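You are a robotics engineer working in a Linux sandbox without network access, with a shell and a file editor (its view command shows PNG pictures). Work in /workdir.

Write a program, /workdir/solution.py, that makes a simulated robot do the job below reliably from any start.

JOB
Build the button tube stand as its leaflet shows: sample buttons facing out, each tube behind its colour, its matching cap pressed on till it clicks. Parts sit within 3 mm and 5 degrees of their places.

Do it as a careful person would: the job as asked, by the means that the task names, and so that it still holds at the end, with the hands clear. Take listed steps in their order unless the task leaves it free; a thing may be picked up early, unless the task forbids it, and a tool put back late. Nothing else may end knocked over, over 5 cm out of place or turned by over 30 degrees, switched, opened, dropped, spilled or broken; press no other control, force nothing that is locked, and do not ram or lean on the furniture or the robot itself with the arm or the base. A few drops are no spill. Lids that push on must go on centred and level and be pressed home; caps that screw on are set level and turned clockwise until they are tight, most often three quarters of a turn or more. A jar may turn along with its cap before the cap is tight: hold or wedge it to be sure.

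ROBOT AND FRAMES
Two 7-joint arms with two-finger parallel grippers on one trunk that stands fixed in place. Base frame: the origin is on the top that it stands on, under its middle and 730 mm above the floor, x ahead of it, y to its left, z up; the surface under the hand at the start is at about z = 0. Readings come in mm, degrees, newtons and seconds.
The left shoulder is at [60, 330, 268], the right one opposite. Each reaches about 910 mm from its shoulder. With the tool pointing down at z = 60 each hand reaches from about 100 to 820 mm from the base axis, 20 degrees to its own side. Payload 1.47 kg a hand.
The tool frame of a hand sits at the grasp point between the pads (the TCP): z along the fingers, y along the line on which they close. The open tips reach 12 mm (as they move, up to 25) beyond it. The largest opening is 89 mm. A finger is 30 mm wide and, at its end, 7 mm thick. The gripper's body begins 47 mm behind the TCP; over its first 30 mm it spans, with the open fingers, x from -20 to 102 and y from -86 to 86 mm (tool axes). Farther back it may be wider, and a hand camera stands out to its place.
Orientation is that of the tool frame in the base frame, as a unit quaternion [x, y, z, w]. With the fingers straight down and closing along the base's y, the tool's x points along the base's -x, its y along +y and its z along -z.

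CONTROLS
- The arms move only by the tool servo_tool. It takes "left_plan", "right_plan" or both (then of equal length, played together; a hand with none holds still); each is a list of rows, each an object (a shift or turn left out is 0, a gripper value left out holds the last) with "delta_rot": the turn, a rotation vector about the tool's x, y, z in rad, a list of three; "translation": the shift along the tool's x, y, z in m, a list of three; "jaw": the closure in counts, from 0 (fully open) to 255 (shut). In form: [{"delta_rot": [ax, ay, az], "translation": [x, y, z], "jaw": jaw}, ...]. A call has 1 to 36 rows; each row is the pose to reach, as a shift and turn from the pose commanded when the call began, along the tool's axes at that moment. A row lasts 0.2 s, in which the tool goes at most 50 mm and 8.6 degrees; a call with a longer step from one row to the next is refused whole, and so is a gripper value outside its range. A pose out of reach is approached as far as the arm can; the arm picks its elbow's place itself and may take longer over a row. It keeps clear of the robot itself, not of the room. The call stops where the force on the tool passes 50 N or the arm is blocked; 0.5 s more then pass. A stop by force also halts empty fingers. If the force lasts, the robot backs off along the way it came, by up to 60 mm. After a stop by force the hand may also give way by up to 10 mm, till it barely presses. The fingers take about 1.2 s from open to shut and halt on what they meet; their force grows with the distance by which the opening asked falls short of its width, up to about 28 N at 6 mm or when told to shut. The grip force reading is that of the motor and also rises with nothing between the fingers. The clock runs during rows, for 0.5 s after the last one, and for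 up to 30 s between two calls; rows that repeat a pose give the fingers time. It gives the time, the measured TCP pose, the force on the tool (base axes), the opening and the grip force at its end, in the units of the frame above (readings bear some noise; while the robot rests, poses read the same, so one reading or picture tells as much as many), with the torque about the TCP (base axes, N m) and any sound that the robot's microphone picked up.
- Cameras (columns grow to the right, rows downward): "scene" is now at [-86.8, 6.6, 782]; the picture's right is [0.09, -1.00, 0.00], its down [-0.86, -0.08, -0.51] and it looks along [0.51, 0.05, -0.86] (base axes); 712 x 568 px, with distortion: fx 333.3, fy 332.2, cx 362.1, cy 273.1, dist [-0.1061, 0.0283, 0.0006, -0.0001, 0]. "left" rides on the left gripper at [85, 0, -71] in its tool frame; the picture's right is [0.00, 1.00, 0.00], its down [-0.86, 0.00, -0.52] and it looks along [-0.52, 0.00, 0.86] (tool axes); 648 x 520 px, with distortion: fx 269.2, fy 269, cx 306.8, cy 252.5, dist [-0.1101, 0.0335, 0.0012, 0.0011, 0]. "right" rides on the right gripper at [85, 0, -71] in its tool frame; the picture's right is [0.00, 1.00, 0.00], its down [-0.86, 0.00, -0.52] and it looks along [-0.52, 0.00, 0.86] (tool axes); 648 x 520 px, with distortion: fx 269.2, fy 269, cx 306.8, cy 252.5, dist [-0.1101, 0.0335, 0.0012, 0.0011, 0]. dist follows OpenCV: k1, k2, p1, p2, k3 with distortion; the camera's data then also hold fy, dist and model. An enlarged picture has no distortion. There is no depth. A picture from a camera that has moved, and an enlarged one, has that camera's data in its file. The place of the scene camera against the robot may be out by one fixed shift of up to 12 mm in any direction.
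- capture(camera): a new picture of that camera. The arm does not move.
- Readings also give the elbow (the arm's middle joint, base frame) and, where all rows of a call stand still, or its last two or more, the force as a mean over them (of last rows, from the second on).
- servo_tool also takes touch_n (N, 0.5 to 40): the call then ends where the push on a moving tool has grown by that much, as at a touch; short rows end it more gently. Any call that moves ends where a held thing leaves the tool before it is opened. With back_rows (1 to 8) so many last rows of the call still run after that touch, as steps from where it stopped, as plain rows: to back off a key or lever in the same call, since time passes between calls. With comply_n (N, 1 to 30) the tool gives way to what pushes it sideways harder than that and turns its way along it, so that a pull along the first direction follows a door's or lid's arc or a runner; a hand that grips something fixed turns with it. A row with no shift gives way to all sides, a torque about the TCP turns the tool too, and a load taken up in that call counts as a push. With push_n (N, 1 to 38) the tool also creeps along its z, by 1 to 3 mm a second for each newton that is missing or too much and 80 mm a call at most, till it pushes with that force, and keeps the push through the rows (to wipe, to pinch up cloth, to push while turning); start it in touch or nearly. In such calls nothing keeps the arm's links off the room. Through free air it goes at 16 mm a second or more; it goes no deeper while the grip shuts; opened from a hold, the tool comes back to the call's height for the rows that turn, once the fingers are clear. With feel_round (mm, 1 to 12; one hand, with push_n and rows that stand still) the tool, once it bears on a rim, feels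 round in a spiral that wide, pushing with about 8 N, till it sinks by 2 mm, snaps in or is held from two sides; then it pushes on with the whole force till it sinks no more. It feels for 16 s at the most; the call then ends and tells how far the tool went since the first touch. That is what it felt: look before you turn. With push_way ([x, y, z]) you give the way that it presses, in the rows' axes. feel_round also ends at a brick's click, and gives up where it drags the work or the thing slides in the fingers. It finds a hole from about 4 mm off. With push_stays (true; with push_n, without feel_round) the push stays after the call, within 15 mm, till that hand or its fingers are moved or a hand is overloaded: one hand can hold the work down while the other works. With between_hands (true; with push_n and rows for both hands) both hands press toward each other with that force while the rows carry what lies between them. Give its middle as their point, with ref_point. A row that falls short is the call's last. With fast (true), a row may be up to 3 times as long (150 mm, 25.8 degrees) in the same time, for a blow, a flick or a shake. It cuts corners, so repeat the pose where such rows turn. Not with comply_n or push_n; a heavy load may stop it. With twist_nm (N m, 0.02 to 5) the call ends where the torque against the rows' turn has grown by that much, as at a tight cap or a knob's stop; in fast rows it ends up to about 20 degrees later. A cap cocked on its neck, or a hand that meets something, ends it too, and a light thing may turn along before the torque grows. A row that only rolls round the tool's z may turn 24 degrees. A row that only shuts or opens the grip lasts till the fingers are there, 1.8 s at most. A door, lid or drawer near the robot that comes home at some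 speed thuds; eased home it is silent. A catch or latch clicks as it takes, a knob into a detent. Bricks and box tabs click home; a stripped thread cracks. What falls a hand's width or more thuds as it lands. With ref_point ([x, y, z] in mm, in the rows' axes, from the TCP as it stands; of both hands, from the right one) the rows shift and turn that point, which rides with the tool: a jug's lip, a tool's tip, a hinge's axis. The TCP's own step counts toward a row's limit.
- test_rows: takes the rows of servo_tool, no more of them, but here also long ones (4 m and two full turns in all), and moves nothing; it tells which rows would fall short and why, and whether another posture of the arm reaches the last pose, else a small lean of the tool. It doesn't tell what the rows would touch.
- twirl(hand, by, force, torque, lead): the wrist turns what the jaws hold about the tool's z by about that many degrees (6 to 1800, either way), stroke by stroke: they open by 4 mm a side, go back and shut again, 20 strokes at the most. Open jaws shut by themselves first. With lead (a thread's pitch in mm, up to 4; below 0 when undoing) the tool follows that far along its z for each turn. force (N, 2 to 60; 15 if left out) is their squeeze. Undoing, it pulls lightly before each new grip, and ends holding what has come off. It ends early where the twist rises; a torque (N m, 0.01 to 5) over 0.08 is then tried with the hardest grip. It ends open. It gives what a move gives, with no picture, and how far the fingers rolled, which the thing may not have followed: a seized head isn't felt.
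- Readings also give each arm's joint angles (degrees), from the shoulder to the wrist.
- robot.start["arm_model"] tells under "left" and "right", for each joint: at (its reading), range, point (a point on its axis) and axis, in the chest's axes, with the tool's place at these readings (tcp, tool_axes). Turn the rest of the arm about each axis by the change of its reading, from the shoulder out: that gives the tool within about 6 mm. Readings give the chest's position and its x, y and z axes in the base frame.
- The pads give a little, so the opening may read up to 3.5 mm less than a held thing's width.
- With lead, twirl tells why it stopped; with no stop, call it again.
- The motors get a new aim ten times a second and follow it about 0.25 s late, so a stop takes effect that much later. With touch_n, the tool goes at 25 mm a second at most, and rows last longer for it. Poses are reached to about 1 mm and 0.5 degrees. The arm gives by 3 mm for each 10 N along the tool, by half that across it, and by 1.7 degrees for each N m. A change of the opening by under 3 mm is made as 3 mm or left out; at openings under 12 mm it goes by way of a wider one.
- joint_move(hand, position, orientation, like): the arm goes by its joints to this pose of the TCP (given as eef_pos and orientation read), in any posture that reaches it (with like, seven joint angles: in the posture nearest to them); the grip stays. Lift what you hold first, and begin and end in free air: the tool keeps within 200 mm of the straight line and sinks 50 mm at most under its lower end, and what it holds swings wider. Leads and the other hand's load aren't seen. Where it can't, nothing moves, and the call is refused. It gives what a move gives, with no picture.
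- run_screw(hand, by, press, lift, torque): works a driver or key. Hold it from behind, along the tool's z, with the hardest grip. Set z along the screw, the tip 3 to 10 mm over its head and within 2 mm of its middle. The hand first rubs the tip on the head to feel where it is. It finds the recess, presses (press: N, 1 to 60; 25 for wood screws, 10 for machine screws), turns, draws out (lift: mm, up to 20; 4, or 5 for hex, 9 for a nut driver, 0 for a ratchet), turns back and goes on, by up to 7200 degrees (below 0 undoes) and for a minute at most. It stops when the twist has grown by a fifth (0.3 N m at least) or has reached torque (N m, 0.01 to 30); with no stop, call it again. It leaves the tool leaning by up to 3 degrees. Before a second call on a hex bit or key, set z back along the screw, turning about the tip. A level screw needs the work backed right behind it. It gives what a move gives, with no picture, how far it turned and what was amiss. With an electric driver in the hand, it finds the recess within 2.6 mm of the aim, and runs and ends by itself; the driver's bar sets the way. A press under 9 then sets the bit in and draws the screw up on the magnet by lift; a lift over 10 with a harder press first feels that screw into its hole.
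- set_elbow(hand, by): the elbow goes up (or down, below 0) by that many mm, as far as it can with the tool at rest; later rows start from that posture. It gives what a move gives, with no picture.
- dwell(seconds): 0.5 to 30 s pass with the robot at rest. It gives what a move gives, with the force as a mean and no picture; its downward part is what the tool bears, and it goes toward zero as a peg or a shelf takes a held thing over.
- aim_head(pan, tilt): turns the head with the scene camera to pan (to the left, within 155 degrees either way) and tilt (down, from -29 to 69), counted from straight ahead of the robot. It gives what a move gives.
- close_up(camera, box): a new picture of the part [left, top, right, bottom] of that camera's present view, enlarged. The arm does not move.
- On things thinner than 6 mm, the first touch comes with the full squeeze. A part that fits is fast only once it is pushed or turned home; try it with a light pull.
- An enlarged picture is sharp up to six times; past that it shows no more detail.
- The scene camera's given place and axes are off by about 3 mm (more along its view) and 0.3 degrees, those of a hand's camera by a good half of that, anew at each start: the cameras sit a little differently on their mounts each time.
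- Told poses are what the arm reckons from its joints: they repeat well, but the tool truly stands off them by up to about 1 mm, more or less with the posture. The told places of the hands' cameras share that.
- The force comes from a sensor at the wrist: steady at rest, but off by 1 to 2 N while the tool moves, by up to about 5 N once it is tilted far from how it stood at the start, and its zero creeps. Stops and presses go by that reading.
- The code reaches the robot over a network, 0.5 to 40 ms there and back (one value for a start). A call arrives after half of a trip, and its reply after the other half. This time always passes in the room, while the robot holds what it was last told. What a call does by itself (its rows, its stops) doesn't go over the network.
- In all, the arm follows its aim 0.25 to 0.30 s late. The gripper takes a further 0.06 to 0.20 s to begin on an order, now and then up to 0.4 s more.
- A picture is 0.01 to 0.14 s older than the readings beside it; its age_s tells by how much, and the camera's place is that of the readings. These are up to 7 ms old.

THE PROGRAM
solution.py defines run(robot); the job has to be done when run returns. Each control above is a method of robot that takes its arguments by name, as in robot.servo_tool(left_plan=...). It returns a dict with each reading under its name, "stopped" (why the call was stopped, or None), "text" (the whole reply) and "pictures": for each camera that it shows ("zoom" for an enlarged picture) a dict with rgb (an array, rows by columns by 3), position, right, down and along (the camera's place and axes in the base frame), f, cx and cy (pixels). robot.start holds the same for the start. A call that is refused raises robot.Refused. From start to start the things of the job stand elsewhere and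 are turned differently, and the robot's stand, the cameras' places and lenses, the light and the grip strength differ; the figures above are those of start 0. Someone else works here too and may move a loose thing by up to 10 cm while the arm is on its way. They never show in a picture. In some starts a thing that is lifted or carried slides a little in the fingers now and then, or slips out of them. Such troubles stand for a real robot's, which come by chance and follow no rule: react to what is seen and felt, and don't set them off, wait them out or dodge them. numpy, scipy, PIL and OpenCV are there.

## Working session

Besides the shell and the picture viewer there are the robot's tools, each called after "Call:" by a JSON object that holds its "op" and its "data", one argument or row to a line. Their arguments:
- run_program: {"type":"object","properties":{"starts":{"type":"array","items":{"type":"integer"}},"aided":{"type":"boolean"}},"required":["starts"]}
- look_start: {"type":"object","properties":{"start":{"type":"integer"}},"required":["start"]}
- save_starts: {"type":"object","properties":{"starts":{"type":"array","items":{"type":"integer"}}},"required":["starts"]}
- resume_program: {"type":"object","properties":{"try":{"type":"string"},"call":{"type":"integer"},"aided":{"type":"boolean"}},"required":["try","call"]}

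Start 0 reads:
clock: 0.0
left_eef_pos: [364.0, 144.3, 337.5]
left_orientation: [-0.001, 1.0, 0.0, 0.0]
left_wrist_force: [0.0, 0.0, 0.0]
left_moment: [0.0, 0.0, 0.0]
left_gripper_width: 88.8
left_grasp_force: 0.2
left_joint angles: [61.4, -26.4, -23.4, 121.8, -10.2, 82.7, -138.4]
left_elbow: [36.1, 416.0, 552.1]
right_eef_pos: [401.3, -230.0, 318.8]
right_orientation: [0.0, 1.0, -0.002, 0.001]
right_wrist_force: [0.0, 0.0, 0.0]
right_moment: [0.0, 0.0, 0.0]
right_gripper_width: 88.8
right_grasp_force: 0.0
right_joint angles: [76.7, -37.6, -44.2, 124.0, -25.4, 85.5, -138.7]
right_elbow: [60.9, -483.9, 522.8]
chest position: [-0.0, -0.1, 268.2]
chest axes: [[1.0, 0.0004, 0.0], [-0.0004, 1.0, 0.0], [0.0, 0.0, 1.0]]
head pan, tilt: [5.2, 59.4]
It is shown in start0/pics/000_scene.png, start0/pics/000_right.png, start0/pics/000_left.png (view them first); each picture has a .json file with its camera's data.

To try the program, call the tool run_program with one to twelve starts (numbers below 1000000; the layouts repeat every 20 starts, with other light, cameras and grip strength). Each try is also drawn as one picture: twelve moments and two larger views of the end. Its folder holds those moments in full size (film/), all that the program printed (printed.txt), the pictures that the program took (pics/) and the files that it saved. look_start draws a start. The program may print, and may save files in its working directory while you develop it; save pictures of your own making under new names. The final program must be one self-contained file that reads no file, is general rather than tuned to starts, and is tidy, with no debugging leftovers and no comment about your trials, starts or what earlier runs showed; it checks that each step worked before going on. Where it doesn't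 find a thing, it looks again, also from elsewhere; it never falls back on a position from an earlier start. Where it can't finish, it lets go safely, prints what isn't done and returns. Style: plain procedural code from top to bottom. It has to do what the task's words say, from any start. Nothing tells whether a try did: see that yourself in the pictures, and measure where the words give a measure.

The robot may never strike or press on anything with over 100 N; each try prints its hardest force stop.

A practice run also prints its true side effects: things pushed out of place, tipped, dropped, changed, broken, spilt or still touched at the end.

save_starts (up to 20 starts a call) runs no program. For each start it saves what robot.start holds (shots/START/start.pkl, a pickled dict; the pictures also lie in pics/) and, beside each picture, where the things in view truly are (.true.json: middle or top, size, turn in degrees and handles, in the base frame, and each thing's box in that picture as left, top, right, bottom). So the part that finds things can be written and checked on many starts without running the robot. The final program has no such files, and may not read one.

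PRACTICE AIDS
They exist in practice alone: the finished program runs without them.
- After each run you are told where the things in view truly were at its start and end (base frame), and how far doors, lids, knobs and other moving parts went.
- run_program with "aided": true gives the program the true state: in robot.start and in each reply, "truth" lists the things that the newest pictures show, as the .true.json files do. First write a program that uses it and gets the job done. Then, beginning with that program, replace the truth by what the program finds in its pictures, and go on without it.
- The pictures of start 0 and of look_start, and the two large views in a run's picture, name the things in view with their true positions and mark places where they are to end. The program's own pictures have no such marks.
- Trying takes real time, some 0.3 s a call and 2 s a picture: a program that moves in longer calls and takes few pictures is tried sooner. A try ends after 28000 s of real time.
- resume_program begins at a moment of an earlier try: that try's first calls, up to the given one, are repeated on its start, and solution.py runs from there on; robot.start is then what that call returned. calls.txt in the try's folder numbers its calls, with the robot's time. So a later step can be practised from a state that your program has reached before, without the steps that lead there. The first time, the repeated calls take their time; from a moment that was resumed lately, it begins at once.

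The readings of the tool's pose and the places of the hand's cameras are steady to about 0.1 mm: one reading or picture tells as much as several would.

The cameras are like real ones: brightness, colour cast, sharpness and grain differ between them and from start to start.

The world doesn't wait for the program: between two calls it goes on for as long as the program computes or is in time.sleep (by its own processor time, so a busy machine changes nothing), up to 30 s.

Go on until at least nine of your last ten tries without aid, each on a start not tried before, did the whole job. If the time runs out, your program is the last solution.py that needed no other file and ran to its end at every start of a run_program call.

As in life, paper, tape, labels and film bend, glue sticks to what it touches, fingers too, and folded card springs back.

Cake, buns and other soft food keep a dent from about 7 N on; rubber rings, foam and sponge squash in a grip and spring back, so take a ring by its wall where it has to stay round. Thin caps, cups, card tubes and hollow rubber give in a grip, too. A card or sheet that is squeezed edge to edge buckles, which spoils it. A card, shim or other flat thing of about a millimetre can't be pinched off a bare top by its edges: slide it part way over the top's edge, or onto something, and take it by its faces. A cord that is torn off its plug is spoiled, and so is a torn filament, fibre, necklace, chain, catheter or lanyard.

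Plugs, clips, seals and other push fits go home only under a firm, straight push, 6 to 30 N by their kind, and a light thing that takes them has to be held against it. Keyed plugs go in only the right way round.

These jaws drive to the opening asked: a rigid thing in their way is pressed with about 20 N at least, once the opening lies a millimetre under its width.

```bash
cd /workdir; ls -laR . | head -50; cat start0/pics/*.json; nproc; free -g; python3 -c "import cv2, numpy, scipy; print(cv2.__version__, numpy.__version__, scipy.__version__)"
```

```text
.:
total 16
drwxr-xr-x  4 agent agent 4096 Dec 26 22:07 .
drwxr-xr-x 22 root  root  4096 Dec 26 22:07 ..
drwxr-xr-x  2 agent agent 4096 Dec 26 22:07 pics
drwxr-xr-x  3 agent agent 4096 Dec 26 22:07 start0

./pics:
total 8
drwxr-xr-x 2 agent agent 4096 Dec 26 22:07 .
drwxr-xr-x 4 agent agent 4096 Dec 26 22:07 ..

./start0:
total 12
drwxr-xr-x 3 agent agent 4096 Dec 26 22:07 .
drwxr-xr-x 4 agent agent 4096 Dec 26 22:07 ..
drwxr-xr-x 2 agent agent 4096 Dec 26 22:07 pics

./start0/pics:
total 1468
drwxr-xr-x 2 agent agent   4096 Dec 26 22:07 .
drwxr-xr-x 3 agent agent   4096 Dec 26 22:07 ..
-rw-r--r-- 1 agent agent    268 Jan  1  1970 000_left.json
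-rw-r--r-- 1 agent agent 469341 Jan  1  1970 000_left.png
-rw-r--r-- 1 agent agent    272 Jan  1  1970 000_right.json
-rw-r--r-- 1 agent agent 403723 Jan  1  1970 000_right.png
-rw-r--r-- 1 agent agent    270 Jan  1  1970 000_scene.json
-rw-r--r-- 1 agent agent 604087 Jan  1  1970 000_scene.png
{"position": [280.3, 144.1, 408.8], "right": [-0.0017, 1.0, -0.0008], "down": [0.856, 0.002, 0.5171], "along": [0.5171, 0.0002, -0.856], "f": 269.2, "cx": 306.8, "cy": 252.5, "fy": 269.0, "dist": [-0.1101, 0.0335, 0.0012, 0.0011, 0], "model": "radial", "age_s": 0.039}{"position": [315.9, -230.4, 388.6], "right": [-0.0007, 1.0, -0.0029], "down": [0.8556, 0.0022, 0.5176], "along": [0.5176, -0.002, -0.8556], "f": 269.2, "cx": 306.8, "cy": 252.5, "fy": 269.0, "dist": [-0.1101, 0.0335, 0.0012, 0.0011, 0], "model": "radial", "age_s": 0.029}{"position": [-86.8, 6.6, 782.0], "right": [0.0906, -0.9959, 0.0], "down": [-0.8571, -0.078, -0.5091], "along": [0.507, 0.0461, -0.8607], "f": 333.3, "cx": 362.1, "cy": 273.1, "fy": 332.2, "dist": [-0.1061, 0.0283, 0.0006, -0.0001, 0], "model": "radial", "age_s": 0.031}2
               total        used        free      shared  buff/cache   available
Mem:               3           0           3           0           0           3
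Swap:              0           0           0
4.12.0 2.3.5 1.16.1
```

View /workdir/start0/pics/000_scene.png

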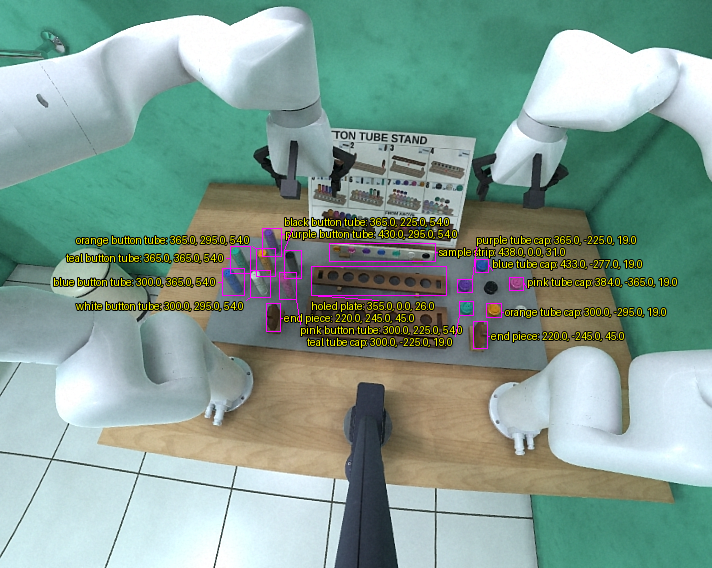

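View /workdir/start0/pics/000_right.png

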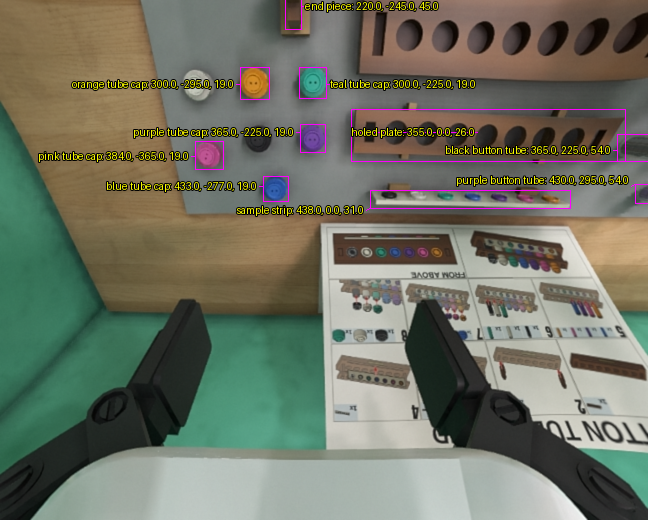

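View /workdir/start0/pics/000_left.png

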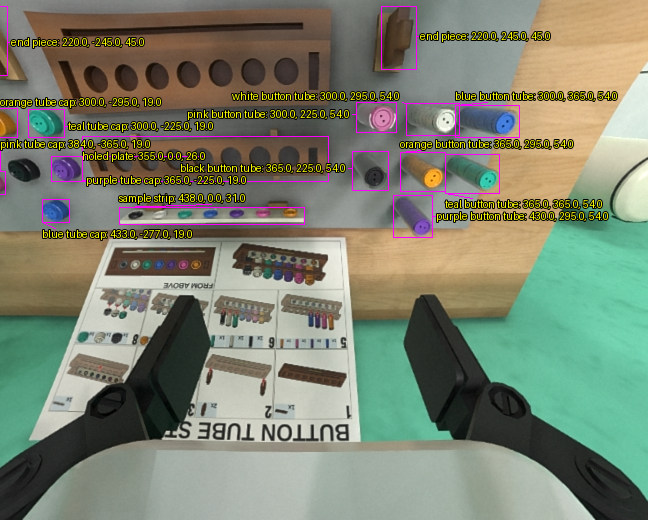

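Call:
{"op": "save_starts", "data": {
  "starts": [0,1,2,3,4,5,6,7,8,9,10,11,12,13,14,15,16,17,18,19]
}}

```text
shots/0: start.pkl, pics/000_scene.true.json, pics/000_right.true.json, pics/000_left.true.json
shots/1: start.pkl, pics/000_scene.true.json, pics/000_right.true.json, pics/000_left.true.json
shots/2: start.pkl, pics/000_scene.true.json, pics/000_right.true.json, pics/000_left.true.json
shots/3: start.pkl, pics/000_scene.true.json, pics/000_right.true.json, pics/000_left.true.json
shots/4: start.pkl, pics/000_scene.true.json, pics/000_right.true.json, pics/000_left.true.json
shots/5: start.pkl, pics/000_scene.true.json, pics/000_right.true.json, pics/000_left.true.json
shots/6: start.pkl, pics/000_scene.true.json, pics/000_right.true.json, pics/000_left.true.json
shots/7: start.pkl, pics/000_scene.true.json, pics/000_right.true.json, pics/000_left.true.json
shots/8: start.pkl, pics/000_scene.true.json, pics/000_right.true.json, pics/000_left.true.json
shots/9: start.pkl, pics/000_scene.true.json, pics/000_right.true.json, pics/000_left.true.json
shots/10: start.pkl, pics/000_scene.true.json, pics/000_right.true.json, pics/000_left.true.json
shots/11: start.pkl, pics/000_scene.true.json, pics/000_right.true.json, pics/000_left.true.json
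shots/12: start.pkl, pics/000_scene.true.json, pics/000_right.true.json, pics/000_left.true.json
shots/13: start.pkl, pics/000_scene.true.json, pics/000_right.true.json, pics/000_left.true.json
shots/14: start.pkl, pics/000_scene.true.json, pics/000_right.true.json, pics/000_left.true.json
shots/15: start.pkl, pics/000_scene.true.json, pics/000_right.true.json, pics/000_left.true.json
shots/16: start.pkl, pics/000_scene.true.json, pics/000_right.true.json, pics/000_left.true.json
shots/17: start.pkl, pics/000_scene.true.json, pics/000_right.true.json, pics/000_left.true.json
shots/18: start.pkl, pics/000_scene.true.json, pics/000_right.true.json, pics/000_left.true.json
shots/19: start.pkl, pics/000_scene.true.json, pics/000_right.true.json, pics/000_left.true.json
```

```bash
cd /workdir; ls -R shots | head -30; for f in shots/0/pics/*scene*.true.json; do echo $f; cat $f; done
```

```text
shots:
0
1
10
11
12
13
14
15
16
17
18
19
2
3
4
5
6
7
8
9

shots/0:
pics
start.pkl

shots/0/pics:
000_left.json
000_left.png
000_left.true.json
shots/0/pics/000_scene.true.json
{"time_s": 0.0, "things": [{"name": "holed plate", "centre": [355.0, 0.0, 26.0], "size": [344.0, 52.0, 10.0], "yaw": -90.0, "tilt": 0, "foot_top_z": [21.0, 31.0], "box": [311, 266, 446, 295]}, {"name": "sample strip", "centre": [438.0, 0.0, 31.0], "size": [280.0, 11.0, 44.0], "yaw": -90.0, "tilt": 0, "foot_top_z": [9.0, 53.0], "box": [329, 243, 435, 261]}, {"name": "end piece", "centre": [220.0, 245.0, 45.0], "size": [12.0, 52.0, 71.0], "yaw": -90.0, "tilt": 0, "foot_top_z": [9.0, 80.0], "box": [266, 303, 280, 331]}, {"name": "end piece", "centre": [220.0, -245.0, 45.0], "size": [12.0, 52.0, 71.0], "yaw": -90.0, "tilt": 0, "foot_top_z": [9.0, 80.0], "box": [473, 321, 487, 348]}, {"name": "orange button tube", "centre":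 [365.0, 295.0, 54.0], "size": [28.0, 28.0, 90.0], "yaw": -90.0, "tilt": 0, "foot_top_z": [9.0, 99.0], "box": [256, 248, 275, 276]}, {"name": "pink button tube", "centre": [300.0, 225.0, 54.0], "size": [28.0, 28.0, 90.0], "yaw": -90.0, "tilt": 0, "foot_top_z": [9.0, 99.0], "box": [279, 272, 296, 299]}, {"name": "purple button tube", "centre": [430.0, 295.0, 54.0], "size": [28.0, 28.0, 90.0], "yaw": -90.0, "tilt": 0, "foot_top_z": [9.0, 99.0], "box": [262, 228, 281, 256]}, {"name": "blue button tube", "centre": [300.0, 365.0, 54.0], "size": [28.0, 28.0, 90.0], "yaw": -90.0, "tilt": 0, "foot_top_z": [9.0, 99.0], "box": [222, 268, 244, 295]}, {"name": "teal button tube", "centre": [365.0, 365.0, 54.0], "size": [28.0, 28.0, 90.0], "yaw": -90.0, "tilt": 0, "foot_top_z": [9.0, 99.0], "box": [230, 246, 250, 273]}, {"name": "white button tube", "centre": [300.0, 295.0, 54.0], "size": [28.0, 28.0, 90.0], "yaw": -90.0, "tilt": 0, "foot_top_z": [9.0, 99.0], "box": [250, 270, 270, 297]}, {"name": "black button tube", "centre": [365.0, 225.0, 54.0], "size": [28.0, 28.0, 90.0], "yaw": -90.0, "tilt": 0, "foot_top_z": [9.0, 99.0], "box": [284, 250, 301, 278]}, {"name": "orange tube cap", "centre": [300.0, -295.0, 19.0], "size": [33.0, 33.0, 21.0], "yaw": -90.0, "tilt": 0, "foot_top_z": [9.0, 30.0], "box": [486, 303, 501, 317]}, {"name": "pink tube cap", "centre": [384.0, -365.0, 19.0], "size": [33.0, 33.0, 21.0], "yaw": 150.0, "tilt": 0, "foot_top_z": [9.0, 30.0], "box": [509, 277, 523, 290]}, {"name": "purple tube cap", "centre": [365.0, -225.0, 19.0], "size": [33.0, 33.0, 21.0], "yaw": -90.0, "tilt": 0, "foot_top_z": [9.0, 30.0], "box": [457, 279, 472, 292]}, {"name": "blue tube cap", "centre": [433.0, -277.0, 19.0], "size": [33.0, 33.0, 21.0], "yaw": 91.0, "tilt": 0, "foot_top_z": [9.0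, 30.0], "box": [475, 259, 488, 272]}, {"name": "teal tube cap", "centre": [300.0, -225.0, 19.0], "size": [33.0, 33.0, 21.0], "yaw": -90.0, "tilt": 0, "foot_top_z": [9.0, 30.0], "box": [459, 301, 473, 315]}]}
```

```bash
cd /workdir; python3 -c "
import json,pickle
for s in range(20):
    d={}
    for c in ['scene','left','right']:
        for t in json.load(open(f'shots/{s}/pics/000_{c}.true.json'))['things']:
            d[(t['name'],tuple(t['centre']))]=t
    print('---',s)
    print('; '.join(f\"{k[0].replace(' button','').replace(' tube cap',' cap')} {[int(v) for v in k[1]]} {t['yaw']:.0f}\"+(f\" tilt{t['tilt']}\" if t['tilt'] else '') +(str(t['size']) if 'tube' not in k[0] else '') for k,t in sorted(d.items())))
st=pickle.load(open('shots/0/start.pkl','rb'))
for k,v in st.items():
    if k!='pictures': print(k,':',v)
print({k:(v if k!='rgb' else v.shape) for k,v in st['pictures']['left'].items()})
"
```

```text
--- 0
black tube [365, 225, 54] -90; blue tube [300, 365, 54] -90; blue cap [433, -277, 19] 91; end piece [220, -245, 45] -90[12.0, 52.0, 71.0]; end piece [220, 245, 45] -90[12.0, 52.0, 71.0]; holed plate [355, 0, 26] -90[344.0, 52.0, 10.0]; orange tube [365, 295, 54] -90; orange cap [300, -295, 19] -90; pink tube [300, 225, 54] -90; pink cap [384, -365, 19] 150; purple tube [430, 295, 54] -90; purple cap [365, -225, 19] -90; sample strip [438, 0, 31] -90[280.0, 11.0, 44.0]; teal tube [365, 365, 54] -90; teal cap [300, -225, 19] -90; white tube [300, 295, 54] -90
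--- 1
black tube [415, 275, 54] -90; blue tube [350, 415, 54] -90; blue cap [480, -245, 19] -90; end piece [270, -195, 45] -90[12.0, 52.0, 71.0]; end piece [270, 295, 45] -90[12.0, 52.0, 71.0]; holed plate [405, 50, 26] -90[344.0, 52.0, 10.0]; orange tube [415, 345, 54] -90; orange cap [350, -245, 19] -90; pink tube [350, 275, 54] -90; pink cap [415, -315, 19] -90; purple tube [480, 345, 54] -90; purple cap [398, -168, 19] -81; sample strip [488, 50, 31] -90[280.0, 11.0, 44.0]; teal tube [415, 415, 54] -90; teal cap [350, -175, 19] -90; white tube [350, 345, 54] -90
--- 2
black tube [365, 225, 54] -90; blue tube [300, 365, 54] -90; blue cap [441, -290, 19] 115; end piece [220, -245, 45] -90[12.0, 52.0, 71.0]; end piece [220, 245, 45] -90[12.0, 52.0, 71.0]; holed plate [355, 0, 26] -90[344.0, 52.0, 10.0]; orange tube [365, 295, 54] -90; orange cap [319, -309, 19] 88; pink tube [300, 225, 54] -90; pink cap [365, -365, 19] -90; purple tube [430, 295, 54] -90; purple cap [365, -225, 19] -90; sample strip [438, 0, 31] -90[280.0, 11.0, 44.0]; teal tube [365, 365, 54] -90; teal cap [300, -225, 19] -90; white tube [300, 295, 54] -90
--- 3
black tube [365, 225, 54] -90; blue tube [300, 365, 54] -90; blue cap [430, -295, 19] -90; end piece [220, -245, 45] -90[12.0, 52.0, 71.0]; end piece [220, 245, 45] -90[12.0, 52.0, 71.0]; holed plate [355, 0, 26] -90[344.0, 52.0, 10.0]; orange tube [365, 295, 54] -90; orange cap [300, -295, 19] -90; pink tube [300, 225, 54] -90; pink cap [365, -365, 19] -90; purple tube [430, 295, 54] -90; purple cap [365, -225, 19] -90; sample strip [438, 0, 31] -90[280.0, 11.0, 44.0]; teal tube [365, 365, 54] -90; teal cap [286, -207, 19] -18; white tube [300, 295, 54] -90
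--- 4
black tube [365, 225, 54] -90; blue tube [300, 365, 54] -90; blue cap [430, -295, 19] -90; end piece [220, -245, 45] -90[12.0, 52.0, 71.0]; end piece [220, 245, 45] -90[12.0, 52.0, 71.0]; holed plate [355, 0, 26] -90[344.0, 52.0, 10.0]; orange tube [365, 295, 54] -90; orange cap [300, -295, 19] -90; pink tube [300, 225, 54] -90; pink cap [365, -365, 19] -90; purple tube [430, 295, 54] -90; purple cap [365, -211, 19] 109; sample strip [438, 0, 31] -90[280.0, 11.0, 44.0]; teal tube [365, 365, 54] -90; teal cap [300, -225, 19] -90; white tube [300, 295, 54] -90
--- 5
black tube [415, 275, 54] -90; blue tube [350, 415, 54] -90; blue cap [470, -234, 19] 103; end piece [270, -195, 45] -90[12.0, 52.0, 71.0]; end piece [270, 295, 45] -90[12.0, 52.0, 71.0]; holed plate [405, 50, 26] -90[344.0, 52.0, 10.0]; orange tube [415, 345, 54] -90; orange cap [364, -242, 19] -116; pink tube [350, 275, 54] -90; pink cap [415, -315, 19] -90; purple tube [480, 345, 54] -90; purple cap [415, -175, 19] -90; sample strip [488, 50, 31] -90[280.0, 11.0, 44.0]; teal tube [415, 415, 54] -90; teal cap [350, -175, 19] -90; white tube [350, 345, 54] -90
--- 6
black tube [415, 25, 54] -90; blue tube [350, 165, 54] -90; blue cap [470, -484, 19] -49; end piece [270, -445, 45] -90[12.0, 52.0, 71.0]; end piece [270, 45, 45] -90[12.0, 52.0, 71.0]; holed plate [405, -200, 26] -90[344.0, 52.0, 10.0]; orange tube [415, 95, 54] -90; orange cap [350, -495, 19] -90; pink tube [350, 25, 54] -90; pink cap [415, -565, 19] -90; purple tube [480, 95, 54] -90; purple cap [415, -425, 19] -90; sample strip [488, -200, 31] -90[280.0, 11.0, 44.0]; teal tube [415, 165, 54] -90; teal cap [350, -425, 19] -90; white tube [350, 95, 54] -90
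--- 7
black tube [415, 75, 54] -90; blue tube [350, 215, 54] -90; blue cap [480, -445, 19] -90; end piece [270, -395, 45] -90[12.0, 52.0, 71.0]; end piece [270, 95, 45] -90[12.0, 52.0, 71.0]; holed plate [405, -150, 26] -90[344.0, 52.0, 10.0]; orange tube [415, 145, 54] -90; orange cap [350, -445, 19] -90; pink tube [350, 75, 54] -90; pink cap [415, -515, 19] -90; purple tube [480, 145, 54] -90; purple cap [415, -375, 19] -90; sample strip [488, -150, 31] -90[280.0, 11.0, 44.0]; teal tube [402, 219, 54] 44; teal cap [350, -375, 19] -90; white tube [350, 145, 54] -90
--- 8
black tube [365, 225, 54] -90; blue tube [309, 371, 54] -36; blue cap [448, -278, 19] 62; end piece [220, -245, 45] -90[12.0, 52.0, 71.0]; end piece [220, 245, 45] -90[12.0, 52.0, 71.0]; holed plate [355, 0, 26] -90[344.0, 52.0, 10.0]; orange tube [365, 295, 54] -90; orange cap [300, -295, 19] -90; pink tube [300, 225, 54] -90; pink cap [382, -350, 19] 99; purple tube [430, 295, 54] -90; purple cap [365, -225, 19] -90; sample strip [438, 0, 31] -90[280.0, 11.0, 44.0]; teal tube [365, 365, 54] -90; teal cap [300, -225, 19] -90; white tube [300, 295, 54] -90
--- 9
black tube [365, 225, 54] -90; blue tube [300, 365, 54] -90; blue cap [447, -299, 19] -86; end piece [220, -245, 45] -90[12.0, 52.0, 71.0]; end piece [220, 245, 45] -90[12.0, 52.0, 71.0]; holed plate [355, 0, 26] -90[344.0, 52.0, 10.0]; orange tube [365, 295, 54] -90; orange cap [300, -295, 19] -90; pink tube [300, 225, 54] -90; pink cap [365, -365, 19] -90; purple tube [430, 295, 54] -90; purple cap [365, -225, 19] -90; sample strip [438, 0, 31] -90[280.0, 11.0, 44.0]; teal tube [365, 365, 54] -90; teal cap [300, -225, 19] -90; white tube [300, 295, 54] -90
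--- 10
black tube [415, 125, 54] -90; blue tube [350, 265, 54] -90; blue cap [480, -395, 19] -90; end piece [270, -345, 45] -90[12.0, 52.0, 71.0]; end piece [270, 145, 45] -90[12.0, 52.0, 71.0]; holed plate [405, -100, 26] -90[344.0, 52.0, 10.0]; orange tube [415, 195, 54] -90; orange cap [359, -390, 19] -33; pink tube [350, 125, 54] -90; pink cap [415, -465, 19] -90; purple tube [480, 195, 54] -90; purple cap [415, -325, 19] -90; sample strip [488, -100, 31] -90[280.0, 11.0, 44.0]; teal tube [415, 265, 54] -90; teal cap [350, -325, 19] -90; white tube [350, 195, 54] -90
--- 11
black tube [415, 25, 54] -90; blue tube [350, 165, 54] -90; blue cap [480, -495, 19] -90; end piece [270, -445, 45] -90[12.0, 52.0, 71.0]; end piece [270, 45, 45] -90[12.0, 52.0, 71.0]; holed plate [405, -200, 26] -90[344.0, 52.0, 10.0]; orange tube [415, 95, 54] -90; orange cap [350, -495, 19] -90; pink tube [350, 25, 54] -90; pink cap [431, -575, 19] 59; purple tube [480, 95, 54] -90; purple cap [415, -425, 19] -90; sample strip [488, -200, 31] -90[280.0, 11.0, 44.0]; teal tube [415, 165, 54] -90; teal cap [350, -425, 19] -90; white tube [350, 95, 54] -90
--- 12
black tube [415, 25, 54] -90; blue tube [350, 165, 54] -90; blue cap [480, -495, 19] -90; end piece [270, -445, 45] -90[12.0, 52.0, 71.0]; end piece [270, 45, 45] -90[12.0, 52.0, 71.0]; holed plate [405, -200, 26] -90[344.0, 52.0, 10.0]; orange tube [415, 95, 54] -90; orange cap [350, -495, 19] -90; pink tube [350, 25, 54] -90; pink cap [415, -565, 19] -90; purple tube [480, 95, 54] -90; purple cap [401, -430, 19] -167; sample strip [488, -200, 31] -90[280.0, 11.0, 44.0]; teal tube [415, 165, 54] -90; teal cap [345, -411, 19] -99; white tube [350, 95, 54] -90
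--- 13
black tube [365, 225, 54] -90; blue tube [300, 365, 54] -90; blue cap [439, -284, 19] -36; end piece [220, -245, 45] -90[12.0, 52.0, 71.0]; end piece [220, 245, 45] -90[12.0, 52.0, 71.0]; holed plate [355, 0, 26] -90[344.0, 52.0, 10.0]; orange tube [365, 295, 54] -90; orange cap [300, -295, 19] -90; pink tube [300, 225, 54] -90; pink cap [365, -365, 19] -90; purple tube [430, 295, 54] -90; purple cap [374, -242, 19] 166; sample strip [438, 0, 31] -90[280.0, 11.0, 44.0]; teal tube [365, 365, 54] -90; teal cap [300, -225, 19] -90; white tube [300, 295, 54] -90
--- 14
black tube [365, 225, 54] -90; blue tube [312, 365, 54] 165; blue cap [430, -295, 19] -90; end piece [220, -245, 45] -90[12.0, 52.0, 71.0]; end piece [220, 245, 45] -90[12.0, 52.0, 71.0]; holed plate [355, 0, 26] -90[344.0, 52.0, 10.0]; orange tube [365, 295, 54] -90; orange cap [300, -295, 19] -90; pink tube [300, 225, 54] -90; pink cap [365, -365, 19] -90; purple tube [430, 295, 54] -90; purple cap [365, -225, 19] -90; sample strip [438, 0, 31] -90[280.0, 11.0, 44.0]; teal tube [380, 384, 54] -56; teal cap [300, -225, 19] -90; white tube [300, 295, 54] -90
--- 15
black tube [365, 225, 54] -90; blue tube [300, 365, 54] -90; blue cap [441, -310, 19] -9; end piece [220, -245, 45] -90[12.0, 52.0, 71.0]; end piece [220, 245, 45] -90[12.0, 52.0, 71.0]; holed plate [355, 0, 26] -90[344.0, 52.0, 10.0]; orange tube [365, 295, 54] -90; orange cap [300, -295, 19] -90; pink tube [300, 225, 54] -90; pink cap [365, -365, 19] -90; purple tube [430, 295, 54] -90; purple cap [373, -222, 19] -117; sample strip [438, 0, 31] -90[280.0, 11.0, 44.0]; teal tube [365, 365, 54] -90; teal cap [300, -225, 19] -90; white tube [300, 295, 54] -90
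--- 16
black tube [415, 75, 54] -90; blue tube [350, 215, 54] -90; blue cap [480, -445, 19] -90; end piece [270, -395, 45] -90[12.0, 52.0, 71.0]; end piece [270, 95, 45] -90[12.0, 52.0, 71.0]; holed plate [405, -150, 26] -90[344.0, 52.0, 10.0]; orange tube [415, 145, 54] -90; orange cap [350, -445, 19] -90; pink tube [350, 75, 54] -90; pink cap [415, -515, 19] -90; purple tube [480, 145, 54] -90; purple cap [402, -361, 19] 75; sample strip [488, -150, 31] -90[280.0, 11.0, 44.0]; teal tube [415, 215, 54] -90; teal cap [350, -375, 19] -90; white tube [350, 145, 54] -90
--- 17
black tube [365, 225, 54] -90; blue tube [300, 365, 54] -90; blue cap [430, -295, 19] -90; end piece [220, -245, 45] -90[12.0, 52.0, 71.0]; end piece [220, 245, 45] -90[12.0, 52.0, 71.0]; holed plate [355, 0, 26] -90[344.0, 52.0, 10.0]; orange tube [365, 295, 54] -90; orange cap [300, -295, 19] -90; pink tube [300, 225, 54] -90; pink cap [365, -365, 19] -90; purple tube [430, 295, 54] -90; purple cap [365, -225, 19] -90; sample strip [438, 0, 31] -90[280.0, 11.0, 44.0]; teal tube [365, 365, 54] -90; teal cap [300, -225, 19] -90; white tube [300, 295, 54] -90
--- 18
black tube [415, 125, 54] -90; blue tube [350, 265, 54] -90; blue cap [480, -395, 19] -90; end piece [270, -345, 45] -90[12.0, 52.0, 71.0]; end piece [270, 145, 45] -90[12.0, 52.0, 71.0]; holed plate [405, -100, 26] -90[344.0, 52.0, 10.0]; orange tube [415, 195, 54] -90; orange cap [350, -395, 19] -90; pink tube [350, 125, 54] -90; pink cap [415, -465, 19] -90; purple tube [480, 195, 54] -90; purple cap [415, -325, 19] -90; sample strip [488, -100, 31] -90[280.0, 11.0, 44.0]; teal tube [415, 265, 54] -90; teal cap [350, -325, 19] -90; white tube [350, 195, 54] -90
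--- 19
black tube [365, 225, 54] -90; blue tube [300, 365, 54] -90; blue cap [449, -278, 19] -117; end piece [220, -245, 45] -90[12.0, 52.0, 71.0]; end piece [220, 245, 45] -90[12.0, 52.0, 71.0]; holed plate [355, 0, 26] -90[344.0, 52.0, 10.0]; orange tube [365, 295, 54] -90; orange cap [300, -295, 19] -90; pink tube [300, 225, 54] -90; pink cap [365, -365, 19] -90; purple tube [430, 295, 54] -90; purple cap [381, -215, 19] 171; sample strip [438, 0, 31] -90[280.0, 11.0, 44.0]; teal tube [382, 379, 54] -146; teal cap [300, -225, 19] -90; white tube [300, 295, 54] -90
stopped : None
text : clock: 0.0
left_eef_pos: [364.0, 144.3, 337.5]
left_orientation: [-0.001, 1.0, 0.0, 0.0]
left_wrist_force: [0.0, 0.0, 0.0]
left_moment: [0.0, 0.0, 0.0]
left_gripper_width: 88.8
left_grasp_force: 0.2
left_joint angles: [61.4, -26.4, -23.4, 121.8, -10.2, 82.7, -138.4]
left_elbow: [36.1, 416.0, 552.1]
right_eef_pos: [401.3, -230.0, 318.8]
right_orientation: [0.0, 1.0, -0.002, 0.001]
right_wrist_force: [0.0, 0.0, 0.0]
right_moment: [0.0, 0.0, 0.0]
right_gripper_width: 88.8
right_grasp_force: 0.0
right_joint angles: [76.7, -37.6, -44.2, 124.0, -25.4, 85.5, -138.7]
right_elbow: [60.9, -483.9, 522.8]
chest position: [-0.0, -0.1, 268.2]
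chest axes: [[1.0, 0.0004, 0.0], [-0.0004, 1.0, 0.0], [0.0, 0.0, 1.0]]
head pan, tilt: [5.2, 59.4]
clock : 0.0
left_eef_pos : [364.0, 144.3, 337.5]
left_orientation : [-0.001, 1.0, 0.0, 0.0]
left_wrist_force : [0.0, 0.0, 0.0]
left_moment : [0.0, 0.0, 0.0]
left_gripper_width : 88.8
left_grasp_force : 0.2
left_joint angles : [61.4, -26.4, -23.4, 121.8, -10.2, 82.7, -138.4]
left_elbow : [36.1, 416.0, 552.1]
right_eef_pos : [401.3, -230.0, 318.8]
right_orientation : [0.0, 1.0, -0.002, 0.001]
right_wrist_force : [0.0, 0.0, 0.0]
right_moment : [0.0, 0.0, 0.0]
right_gripper_width : 88.8
right_grasp_force : 0.0
right_joint angles : [76.7, -37.6, -44.2, 124.0, -25.4, 85.5, -138.7]
right_elbow : [60.9, -483.9, 522.8]
chest position : [-0.0, -0.1, 268.2]
chest axes : [[1.0, 0.0004, 0.0], [-0.0004, 1.0, 0.0], [0.0, 0.0, 1.0]]
head pan, tilt : [5.2, 59.4]
arm_model : {'left': {'at': [61.42, -26.38, -23.35, 121.84, -10.22, 82.73, -138.38], 'range': [[-175.0, 175.0], [-116.0, 118.0], [-175.0, 175.0], [-3.0, 181.0], [-175.0, 175.0], [-95.0, 178.0], [-175.0, 175.0]], 'point': [[60.0, 330.0, 0.0], [60.0, 330.0, 0.0], [-2.3, 444.3, 262.5], [36.7, 416.4, 283.9], [307.2, 194.8, 316.4], [307.2, 194.8, 316.4], [364.0, 144.3, 219.5]], 'axis': [[0.0, 0.0, -1.0], [0.8781, 0.4784, 0.0], [0.2125, -0.3901, -0.8959], [0.6363, 0.7511, -0.1761], [-0.7421, 0.6583, 0.1261], [0.6636, 0.7481, -0.0001], [-0.0003, 0.0004, 1.0]], 'slides': [False, False, False, False, False, False, False], 'tcp': [364.1, 144.3, 69.7], 'tool_axes': [[-1.0, -0.0008, -0.0003], [-0.0008, 1.0, -0.0004], [0.0003, -0.0004, -1.0]]}, 'right': {'at': [76.67, -37.64, -44.17, 124.0, -25.44, 85.5, -138.72], 'range': [[-175.0, 175.0], [-116.0, 118.0], [-175.0, 175.0], [-3.0, 181.0], [-175.0, 175.0], [-95.0, 178.0], [-175.0, 175.0]], 'point':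 [[60.0, -330.0, 0.0], [60.0, -330.0, 0.0], [18.7, -504.1, 232.0], [61.2, -483.5, 255.0], [343.9, -279.6, 297.6], [343.9, -279.6, 297.6], [401.1, -229.8, 200.5]], 'axis': [[0.0, 0.0, 1.0], [-0.9731, 0.2305, 0.0], [-0.1408, -0.5943, 0.7918], [-0.5708, 0.7022, 0.4256], [0.7494, 0.6574, -0.0796], [-0.6596, 0.7516, -0.003], [0.0011, -0.003, -1.0]], 'slides': [False, False, False, False, False, False, False], 'tcp': [401.3, -230.2, 50.7], 'tool_axes': [[-1.0, 0.0001, -0.0011], [0.0001, 1.0, -0.003], [0.0011, -0.003, -1.0]]}}
{'position': array([280.3, 144.1, 408.8]), 'right': array([-1.7e-03,  1.0e+00, -8.0e-04]), 'down': array([0.856 , 0.002 , 0.5171]), 'along': array([ 5.171e-01,  2.000e-04, -8.560e-01]), 'f': 269.2, 'cx': 306.8, 'cy': 252.5, 'fy': 269.0, 'dist': array([-0.1101,  0.0335,  0.0012,  0.0011,  0.    ]), 'model': 'radial', 'age_s': 0.039, 'rgb': (520, 648, 3)}
```

```bash
cd /workdir; python3 -c "
from PIL import Image
W=Image.new('RGB',(5*400,4*280))
for s in range(20):
    im=Image.open(f'shots/{s}/pics/000_scene.png').crop((170,110,570,390))
    W.paste(im,((s%5)*400,(s//5)*280))
W.save('all_scene.png')
"
```

```text
(no output)
```

View /workdir/all_scene.png

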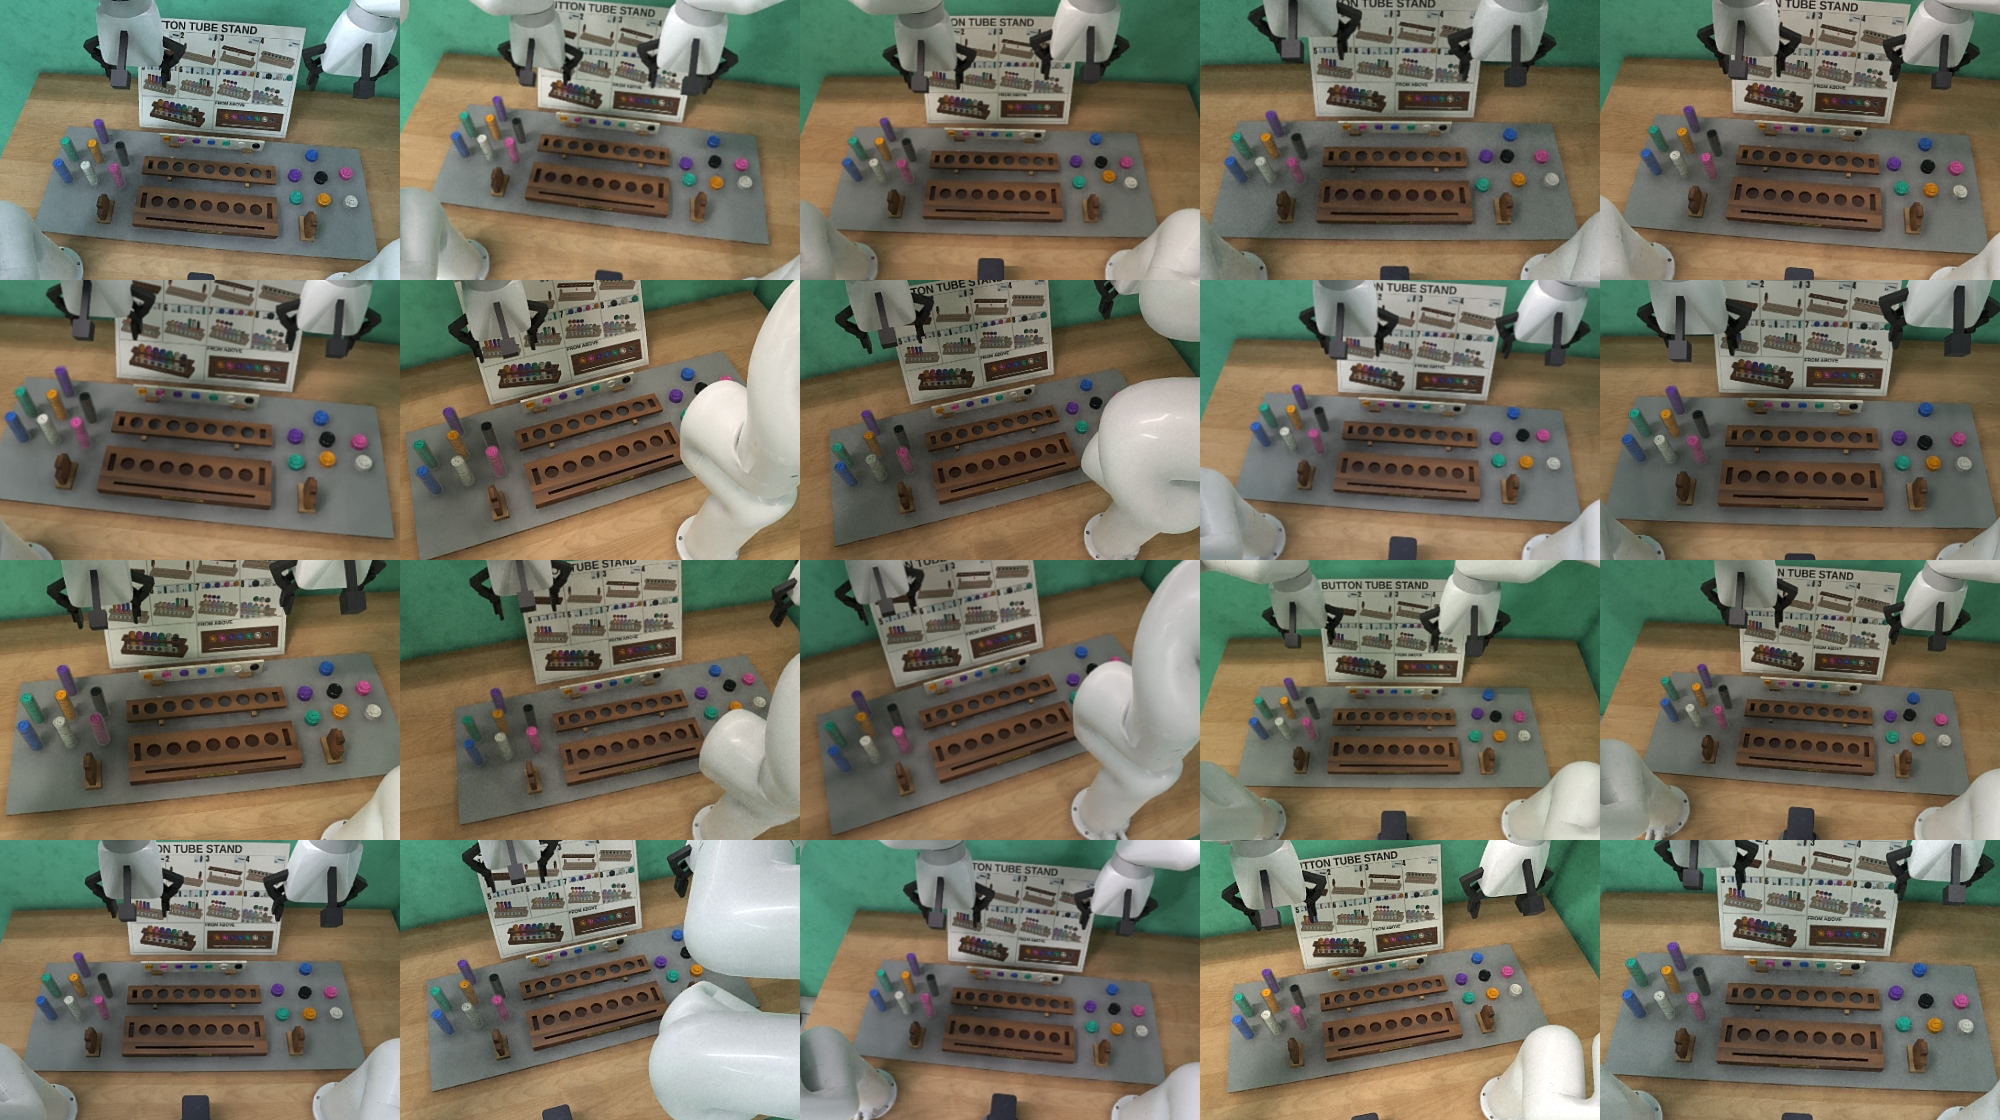

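```bash
cd /workdir; cat > solution.py <<'EOF'
import numpy as np
from scipy.spatial.transform import Rotation as R
from PIL import Image
def run(robot):
    def save(r,name,cam='zoom'):
        p=r['pictures'][cam]; Image.fromarray(p['rgb']).save(name+'.png'); print(name,{k:v for k,v in p.items() if k!='rgb'},p['rgb'].shape)
    # spread the hands
    n=6
    r=robot.servo_tool(left_plan=[{'translation':[0,0.2*(i+1)/n,0]} for i in range(n)], right_plan=[{'translation':[0,-0.1*(i+1)/n,0]} for i in range(n)])
    print(r['text']); print(r.keys(), r.get('pictures',{}).keys())
    save(robot.close_up(camera='scene',box=[300,120,480,260]),'leaf')
    save(robot.close_up(camera='scene',box=[305,135,395,210]),'leaf_a')
    save(robot.close_up(camera='scene',box=[385,140,475,215]),'leaf_b')
    save(robot.close_up(camera='scene',box=[305,185,395,255]),'leaf_c')
    save(robot.close_up(camera='scene',box=[385,190,475,260]),'leaf_d')
    save(robot.close_up(camera='scene',box=[295,235,465,360]),'mid')
    save(robot.close_up(camera='scene',box=[210,220,320,345]),'tubes')
    save(robot.close_up(camera='scene',box=[440,250,545,360]),'caps')
EOF
```

```text
(no output)
```

Call:
{"op": "run_program", "data": {
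  "starts": [0],
  "aided": true
}}

```text
start 0: the program ran to its end; ended at 3 s after 9 calls; force stops 0; side effects: none; picture: runs/002_start0/film.png
truly, at the start (base frame, mm): holed plate middle [355.0, 0.0, 26.0], turned -90.0 degrees; sample strip middle [438.0, 0.0, 31.0], turned -90.0 degrees; end piece middle [220.0, 245.0, 45.0], turned -90.0 degrees; end piece middle [220.0, -245.0, 45.0], turned -90.0 degrees; orange button tube middle [365.0, 295.0, 54.0], turned -90.0 degrees; pink button tube middle [300.0, 225.0, 54.0], turned -90.0 degrees; purple button tube middle [430.0, 295.0, 54.0], turned -90.0 degrees; blue button tube middle [300.0, 365.0, 54.0], turned -90.0 degrees; teal button tube middle [365.0, 365.0, 54.0], turned -90.0 degrees; white button tube middle [300.0, 295.0, 54.0], turned -90.0 degrees; black button tube middle [365.0, 225.0, 54.0], turned -90.0 degrees; orange tube cap middle [300.0, -295.0, 19.0], turned -90.0 degrees; pink tube cap middle [384.0, -365.0, 19.0], turned 150.0 degrees; purple tube cap middle [365.0, -225.0, 19.0], turned -90.0 degrees; blue tube cap middle [433.0, -277.0, 19.0], turned 91.0 degrees; teal tube cap middle [300.0, -225.0, 19.0], turned -90.0 degrees
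truly, at the end (base frame, mm): holed plate middle [355.0, 0.0, 26.0], turned -90.0 degrees; sample strip middle [438.0, 0.0, 31.0], turned -90.0 degrees; end piece middle [220.0, 245.0, 45.0], turned -90.0 degrees; end piece middle [220.0, -245.0, 45.0], turned -90.0 degrees; orange button tube middle [365.0, 295.0, 54.0], turned -90.0 degrees; pink button tube middle [300.0, 225.0, 54.0], turned -90.0 degrees; purple button tube middle [430.0, 295.0, 54.0], turned -90.0 degrees; blue button tube middle [300.0, 365.0, 54.0], turned -90.0 degrees; teal button tube middle [365.0, 365.0, 54.0], turned -90.0 degrees; white button tube middle [300.0, 295.0, 54.0], turned -90.0 degrees; black button tube middle [365.0, 225.0, 54.0], turned -90.0 degrees; orange tube cap middle [300.0, -295.0, 19.0], turned -90.0 degrees; pink tube cap middle [384.0, -365.0, 19.0], turned 150.0 degrees; purple tube cap middle [365.0, -225.0, 19.0], turned -90.0 degrees; blue tube cap middle [433.0, -277.0, 19.0], turned 91.0 degrees; teal tube cap middle [300.0, -225.0, 19.0], turned -90.0 degrees
_pos', 'left_orientation', 'left_wrist_force', 'left_moment', 'left_gripper_width', 'left_grasp_force', 'left_joint angles', 'left_elbow', 'right_eef_pos', 'right_orientation', 'right_wrist_force', 'right_moment', 'right_gripper_width', 'right_grasp_force', 'right_joint angles', 'right_elbow', "left joints allow a turn about the tool's z of", "right joints allow a turn about the tool's z of", 'chest position', 'chest axes', 'head pan, tilt', 'truth', 'pictures']) dict_keys([])
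leaf {'position': array([-86.8,   6.7, 782. ]), 'right': array([ 0.0903, -0.9959,  0.    ]), 'down': array([-0.8572, -0.0777, -0.5091]), 'along': array([ 0.5071,  0.046 , -0.8607]), 'f': 1276.0, 'cx': 244.0, 'cy': 615.5, 'age_s': 0.03} (571, 712, 3)
leaf_a {'position': array([-86.8,   6.7, 782. ]), 'right': array([ 0.0903, -0.9959,  0.    ]), 'down': array([-0.8572, -0.0777, -0.5091]), 'along': array([ 0.5071,  0.046 , -0.8607]), 'f': 2436.8, 'cx': 446.3, 'cy': 1035.7, 'age_s': 0.05} (571, 712, 3)
leaf_b {'position': array([-86.8,   6.7, 782. ]), 'right': array([ 0.0903, -0.9959,  0.    ]), 'down': array([-0.8572, -0.0777, -0.5091]), 'along': array([ 0.5071,  0.046 , -0.8607]), 'f': 2405.5, 'cx': -146.7, 'cy': 993.1, 'age_s': 0.047} (571, 712, 3)
leaf_c {'position': array([-86.8,   6.7, 782. ]), 'right': array([ 0.0902, -0.9959,  0.    ]), 'down': array([-0.8572, -0.0777, -0.5091]), 'along': array([ 0.5071,  0.0459, -0.8607]), 'f': 2610.3, 'cx': 451.7, 'cy': 706.4, 'age_s': 0.034} (571, 712, 3)
leaf_d {'position': array([-86.8,   6.7, 782. ]), 'right': array([ 0.0902, -0.9959,  0.    ]), 'down': array([-0.8572, -0.0777, -0.5091]), 'along': array([ 0.5071,  0.0459, -0.8607]), 'f': 2573.6, 'cx': -176.8, 'cy': 664.5, 'age_s': 0.021} (571, 712, 3)
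mid {'position': array([-86.8,   6.7, 782. ]), 'right': array([ 0.0902, -0.9959,  0.    ]), 'down': array([-0.8572, -0.0777, -0.5091]), 'along': array([ 0.5071,  0.0459, -0.8607]), 'f': 1375.7, 'cx': 279.9, 'cy': 182.3, 'age_s': 0.052} (571, 712, 3)
tubes {'position': array([-86.8,   6.7, 782. ]), 'right': array([ 0.0902, -0.9959,  0.    ]), 'down': array([-0.8572, -0.0777, -0.5091]), 'along': array([ 0.5071,  0.0459, -0.8607]), 'f': 1478.8, 'cx': 795.9, 'cy': 242.4, 'age_s': 0.025} (571, 712, 3)
caps {'position': array([-86.8,   6.6, 782. ]), 'right': array([ 0.0902, -0.9959,  0.    ]), 'down': array([-0.8572, -0.0777, -0.5091]), 'along': array([ 0.5071,  0.0459, -0.8607]), 'f': 1661.2, 'cx': -313.0, 'cy': 119.5, 'age_s': 0.042} (571, 712, 3)
```

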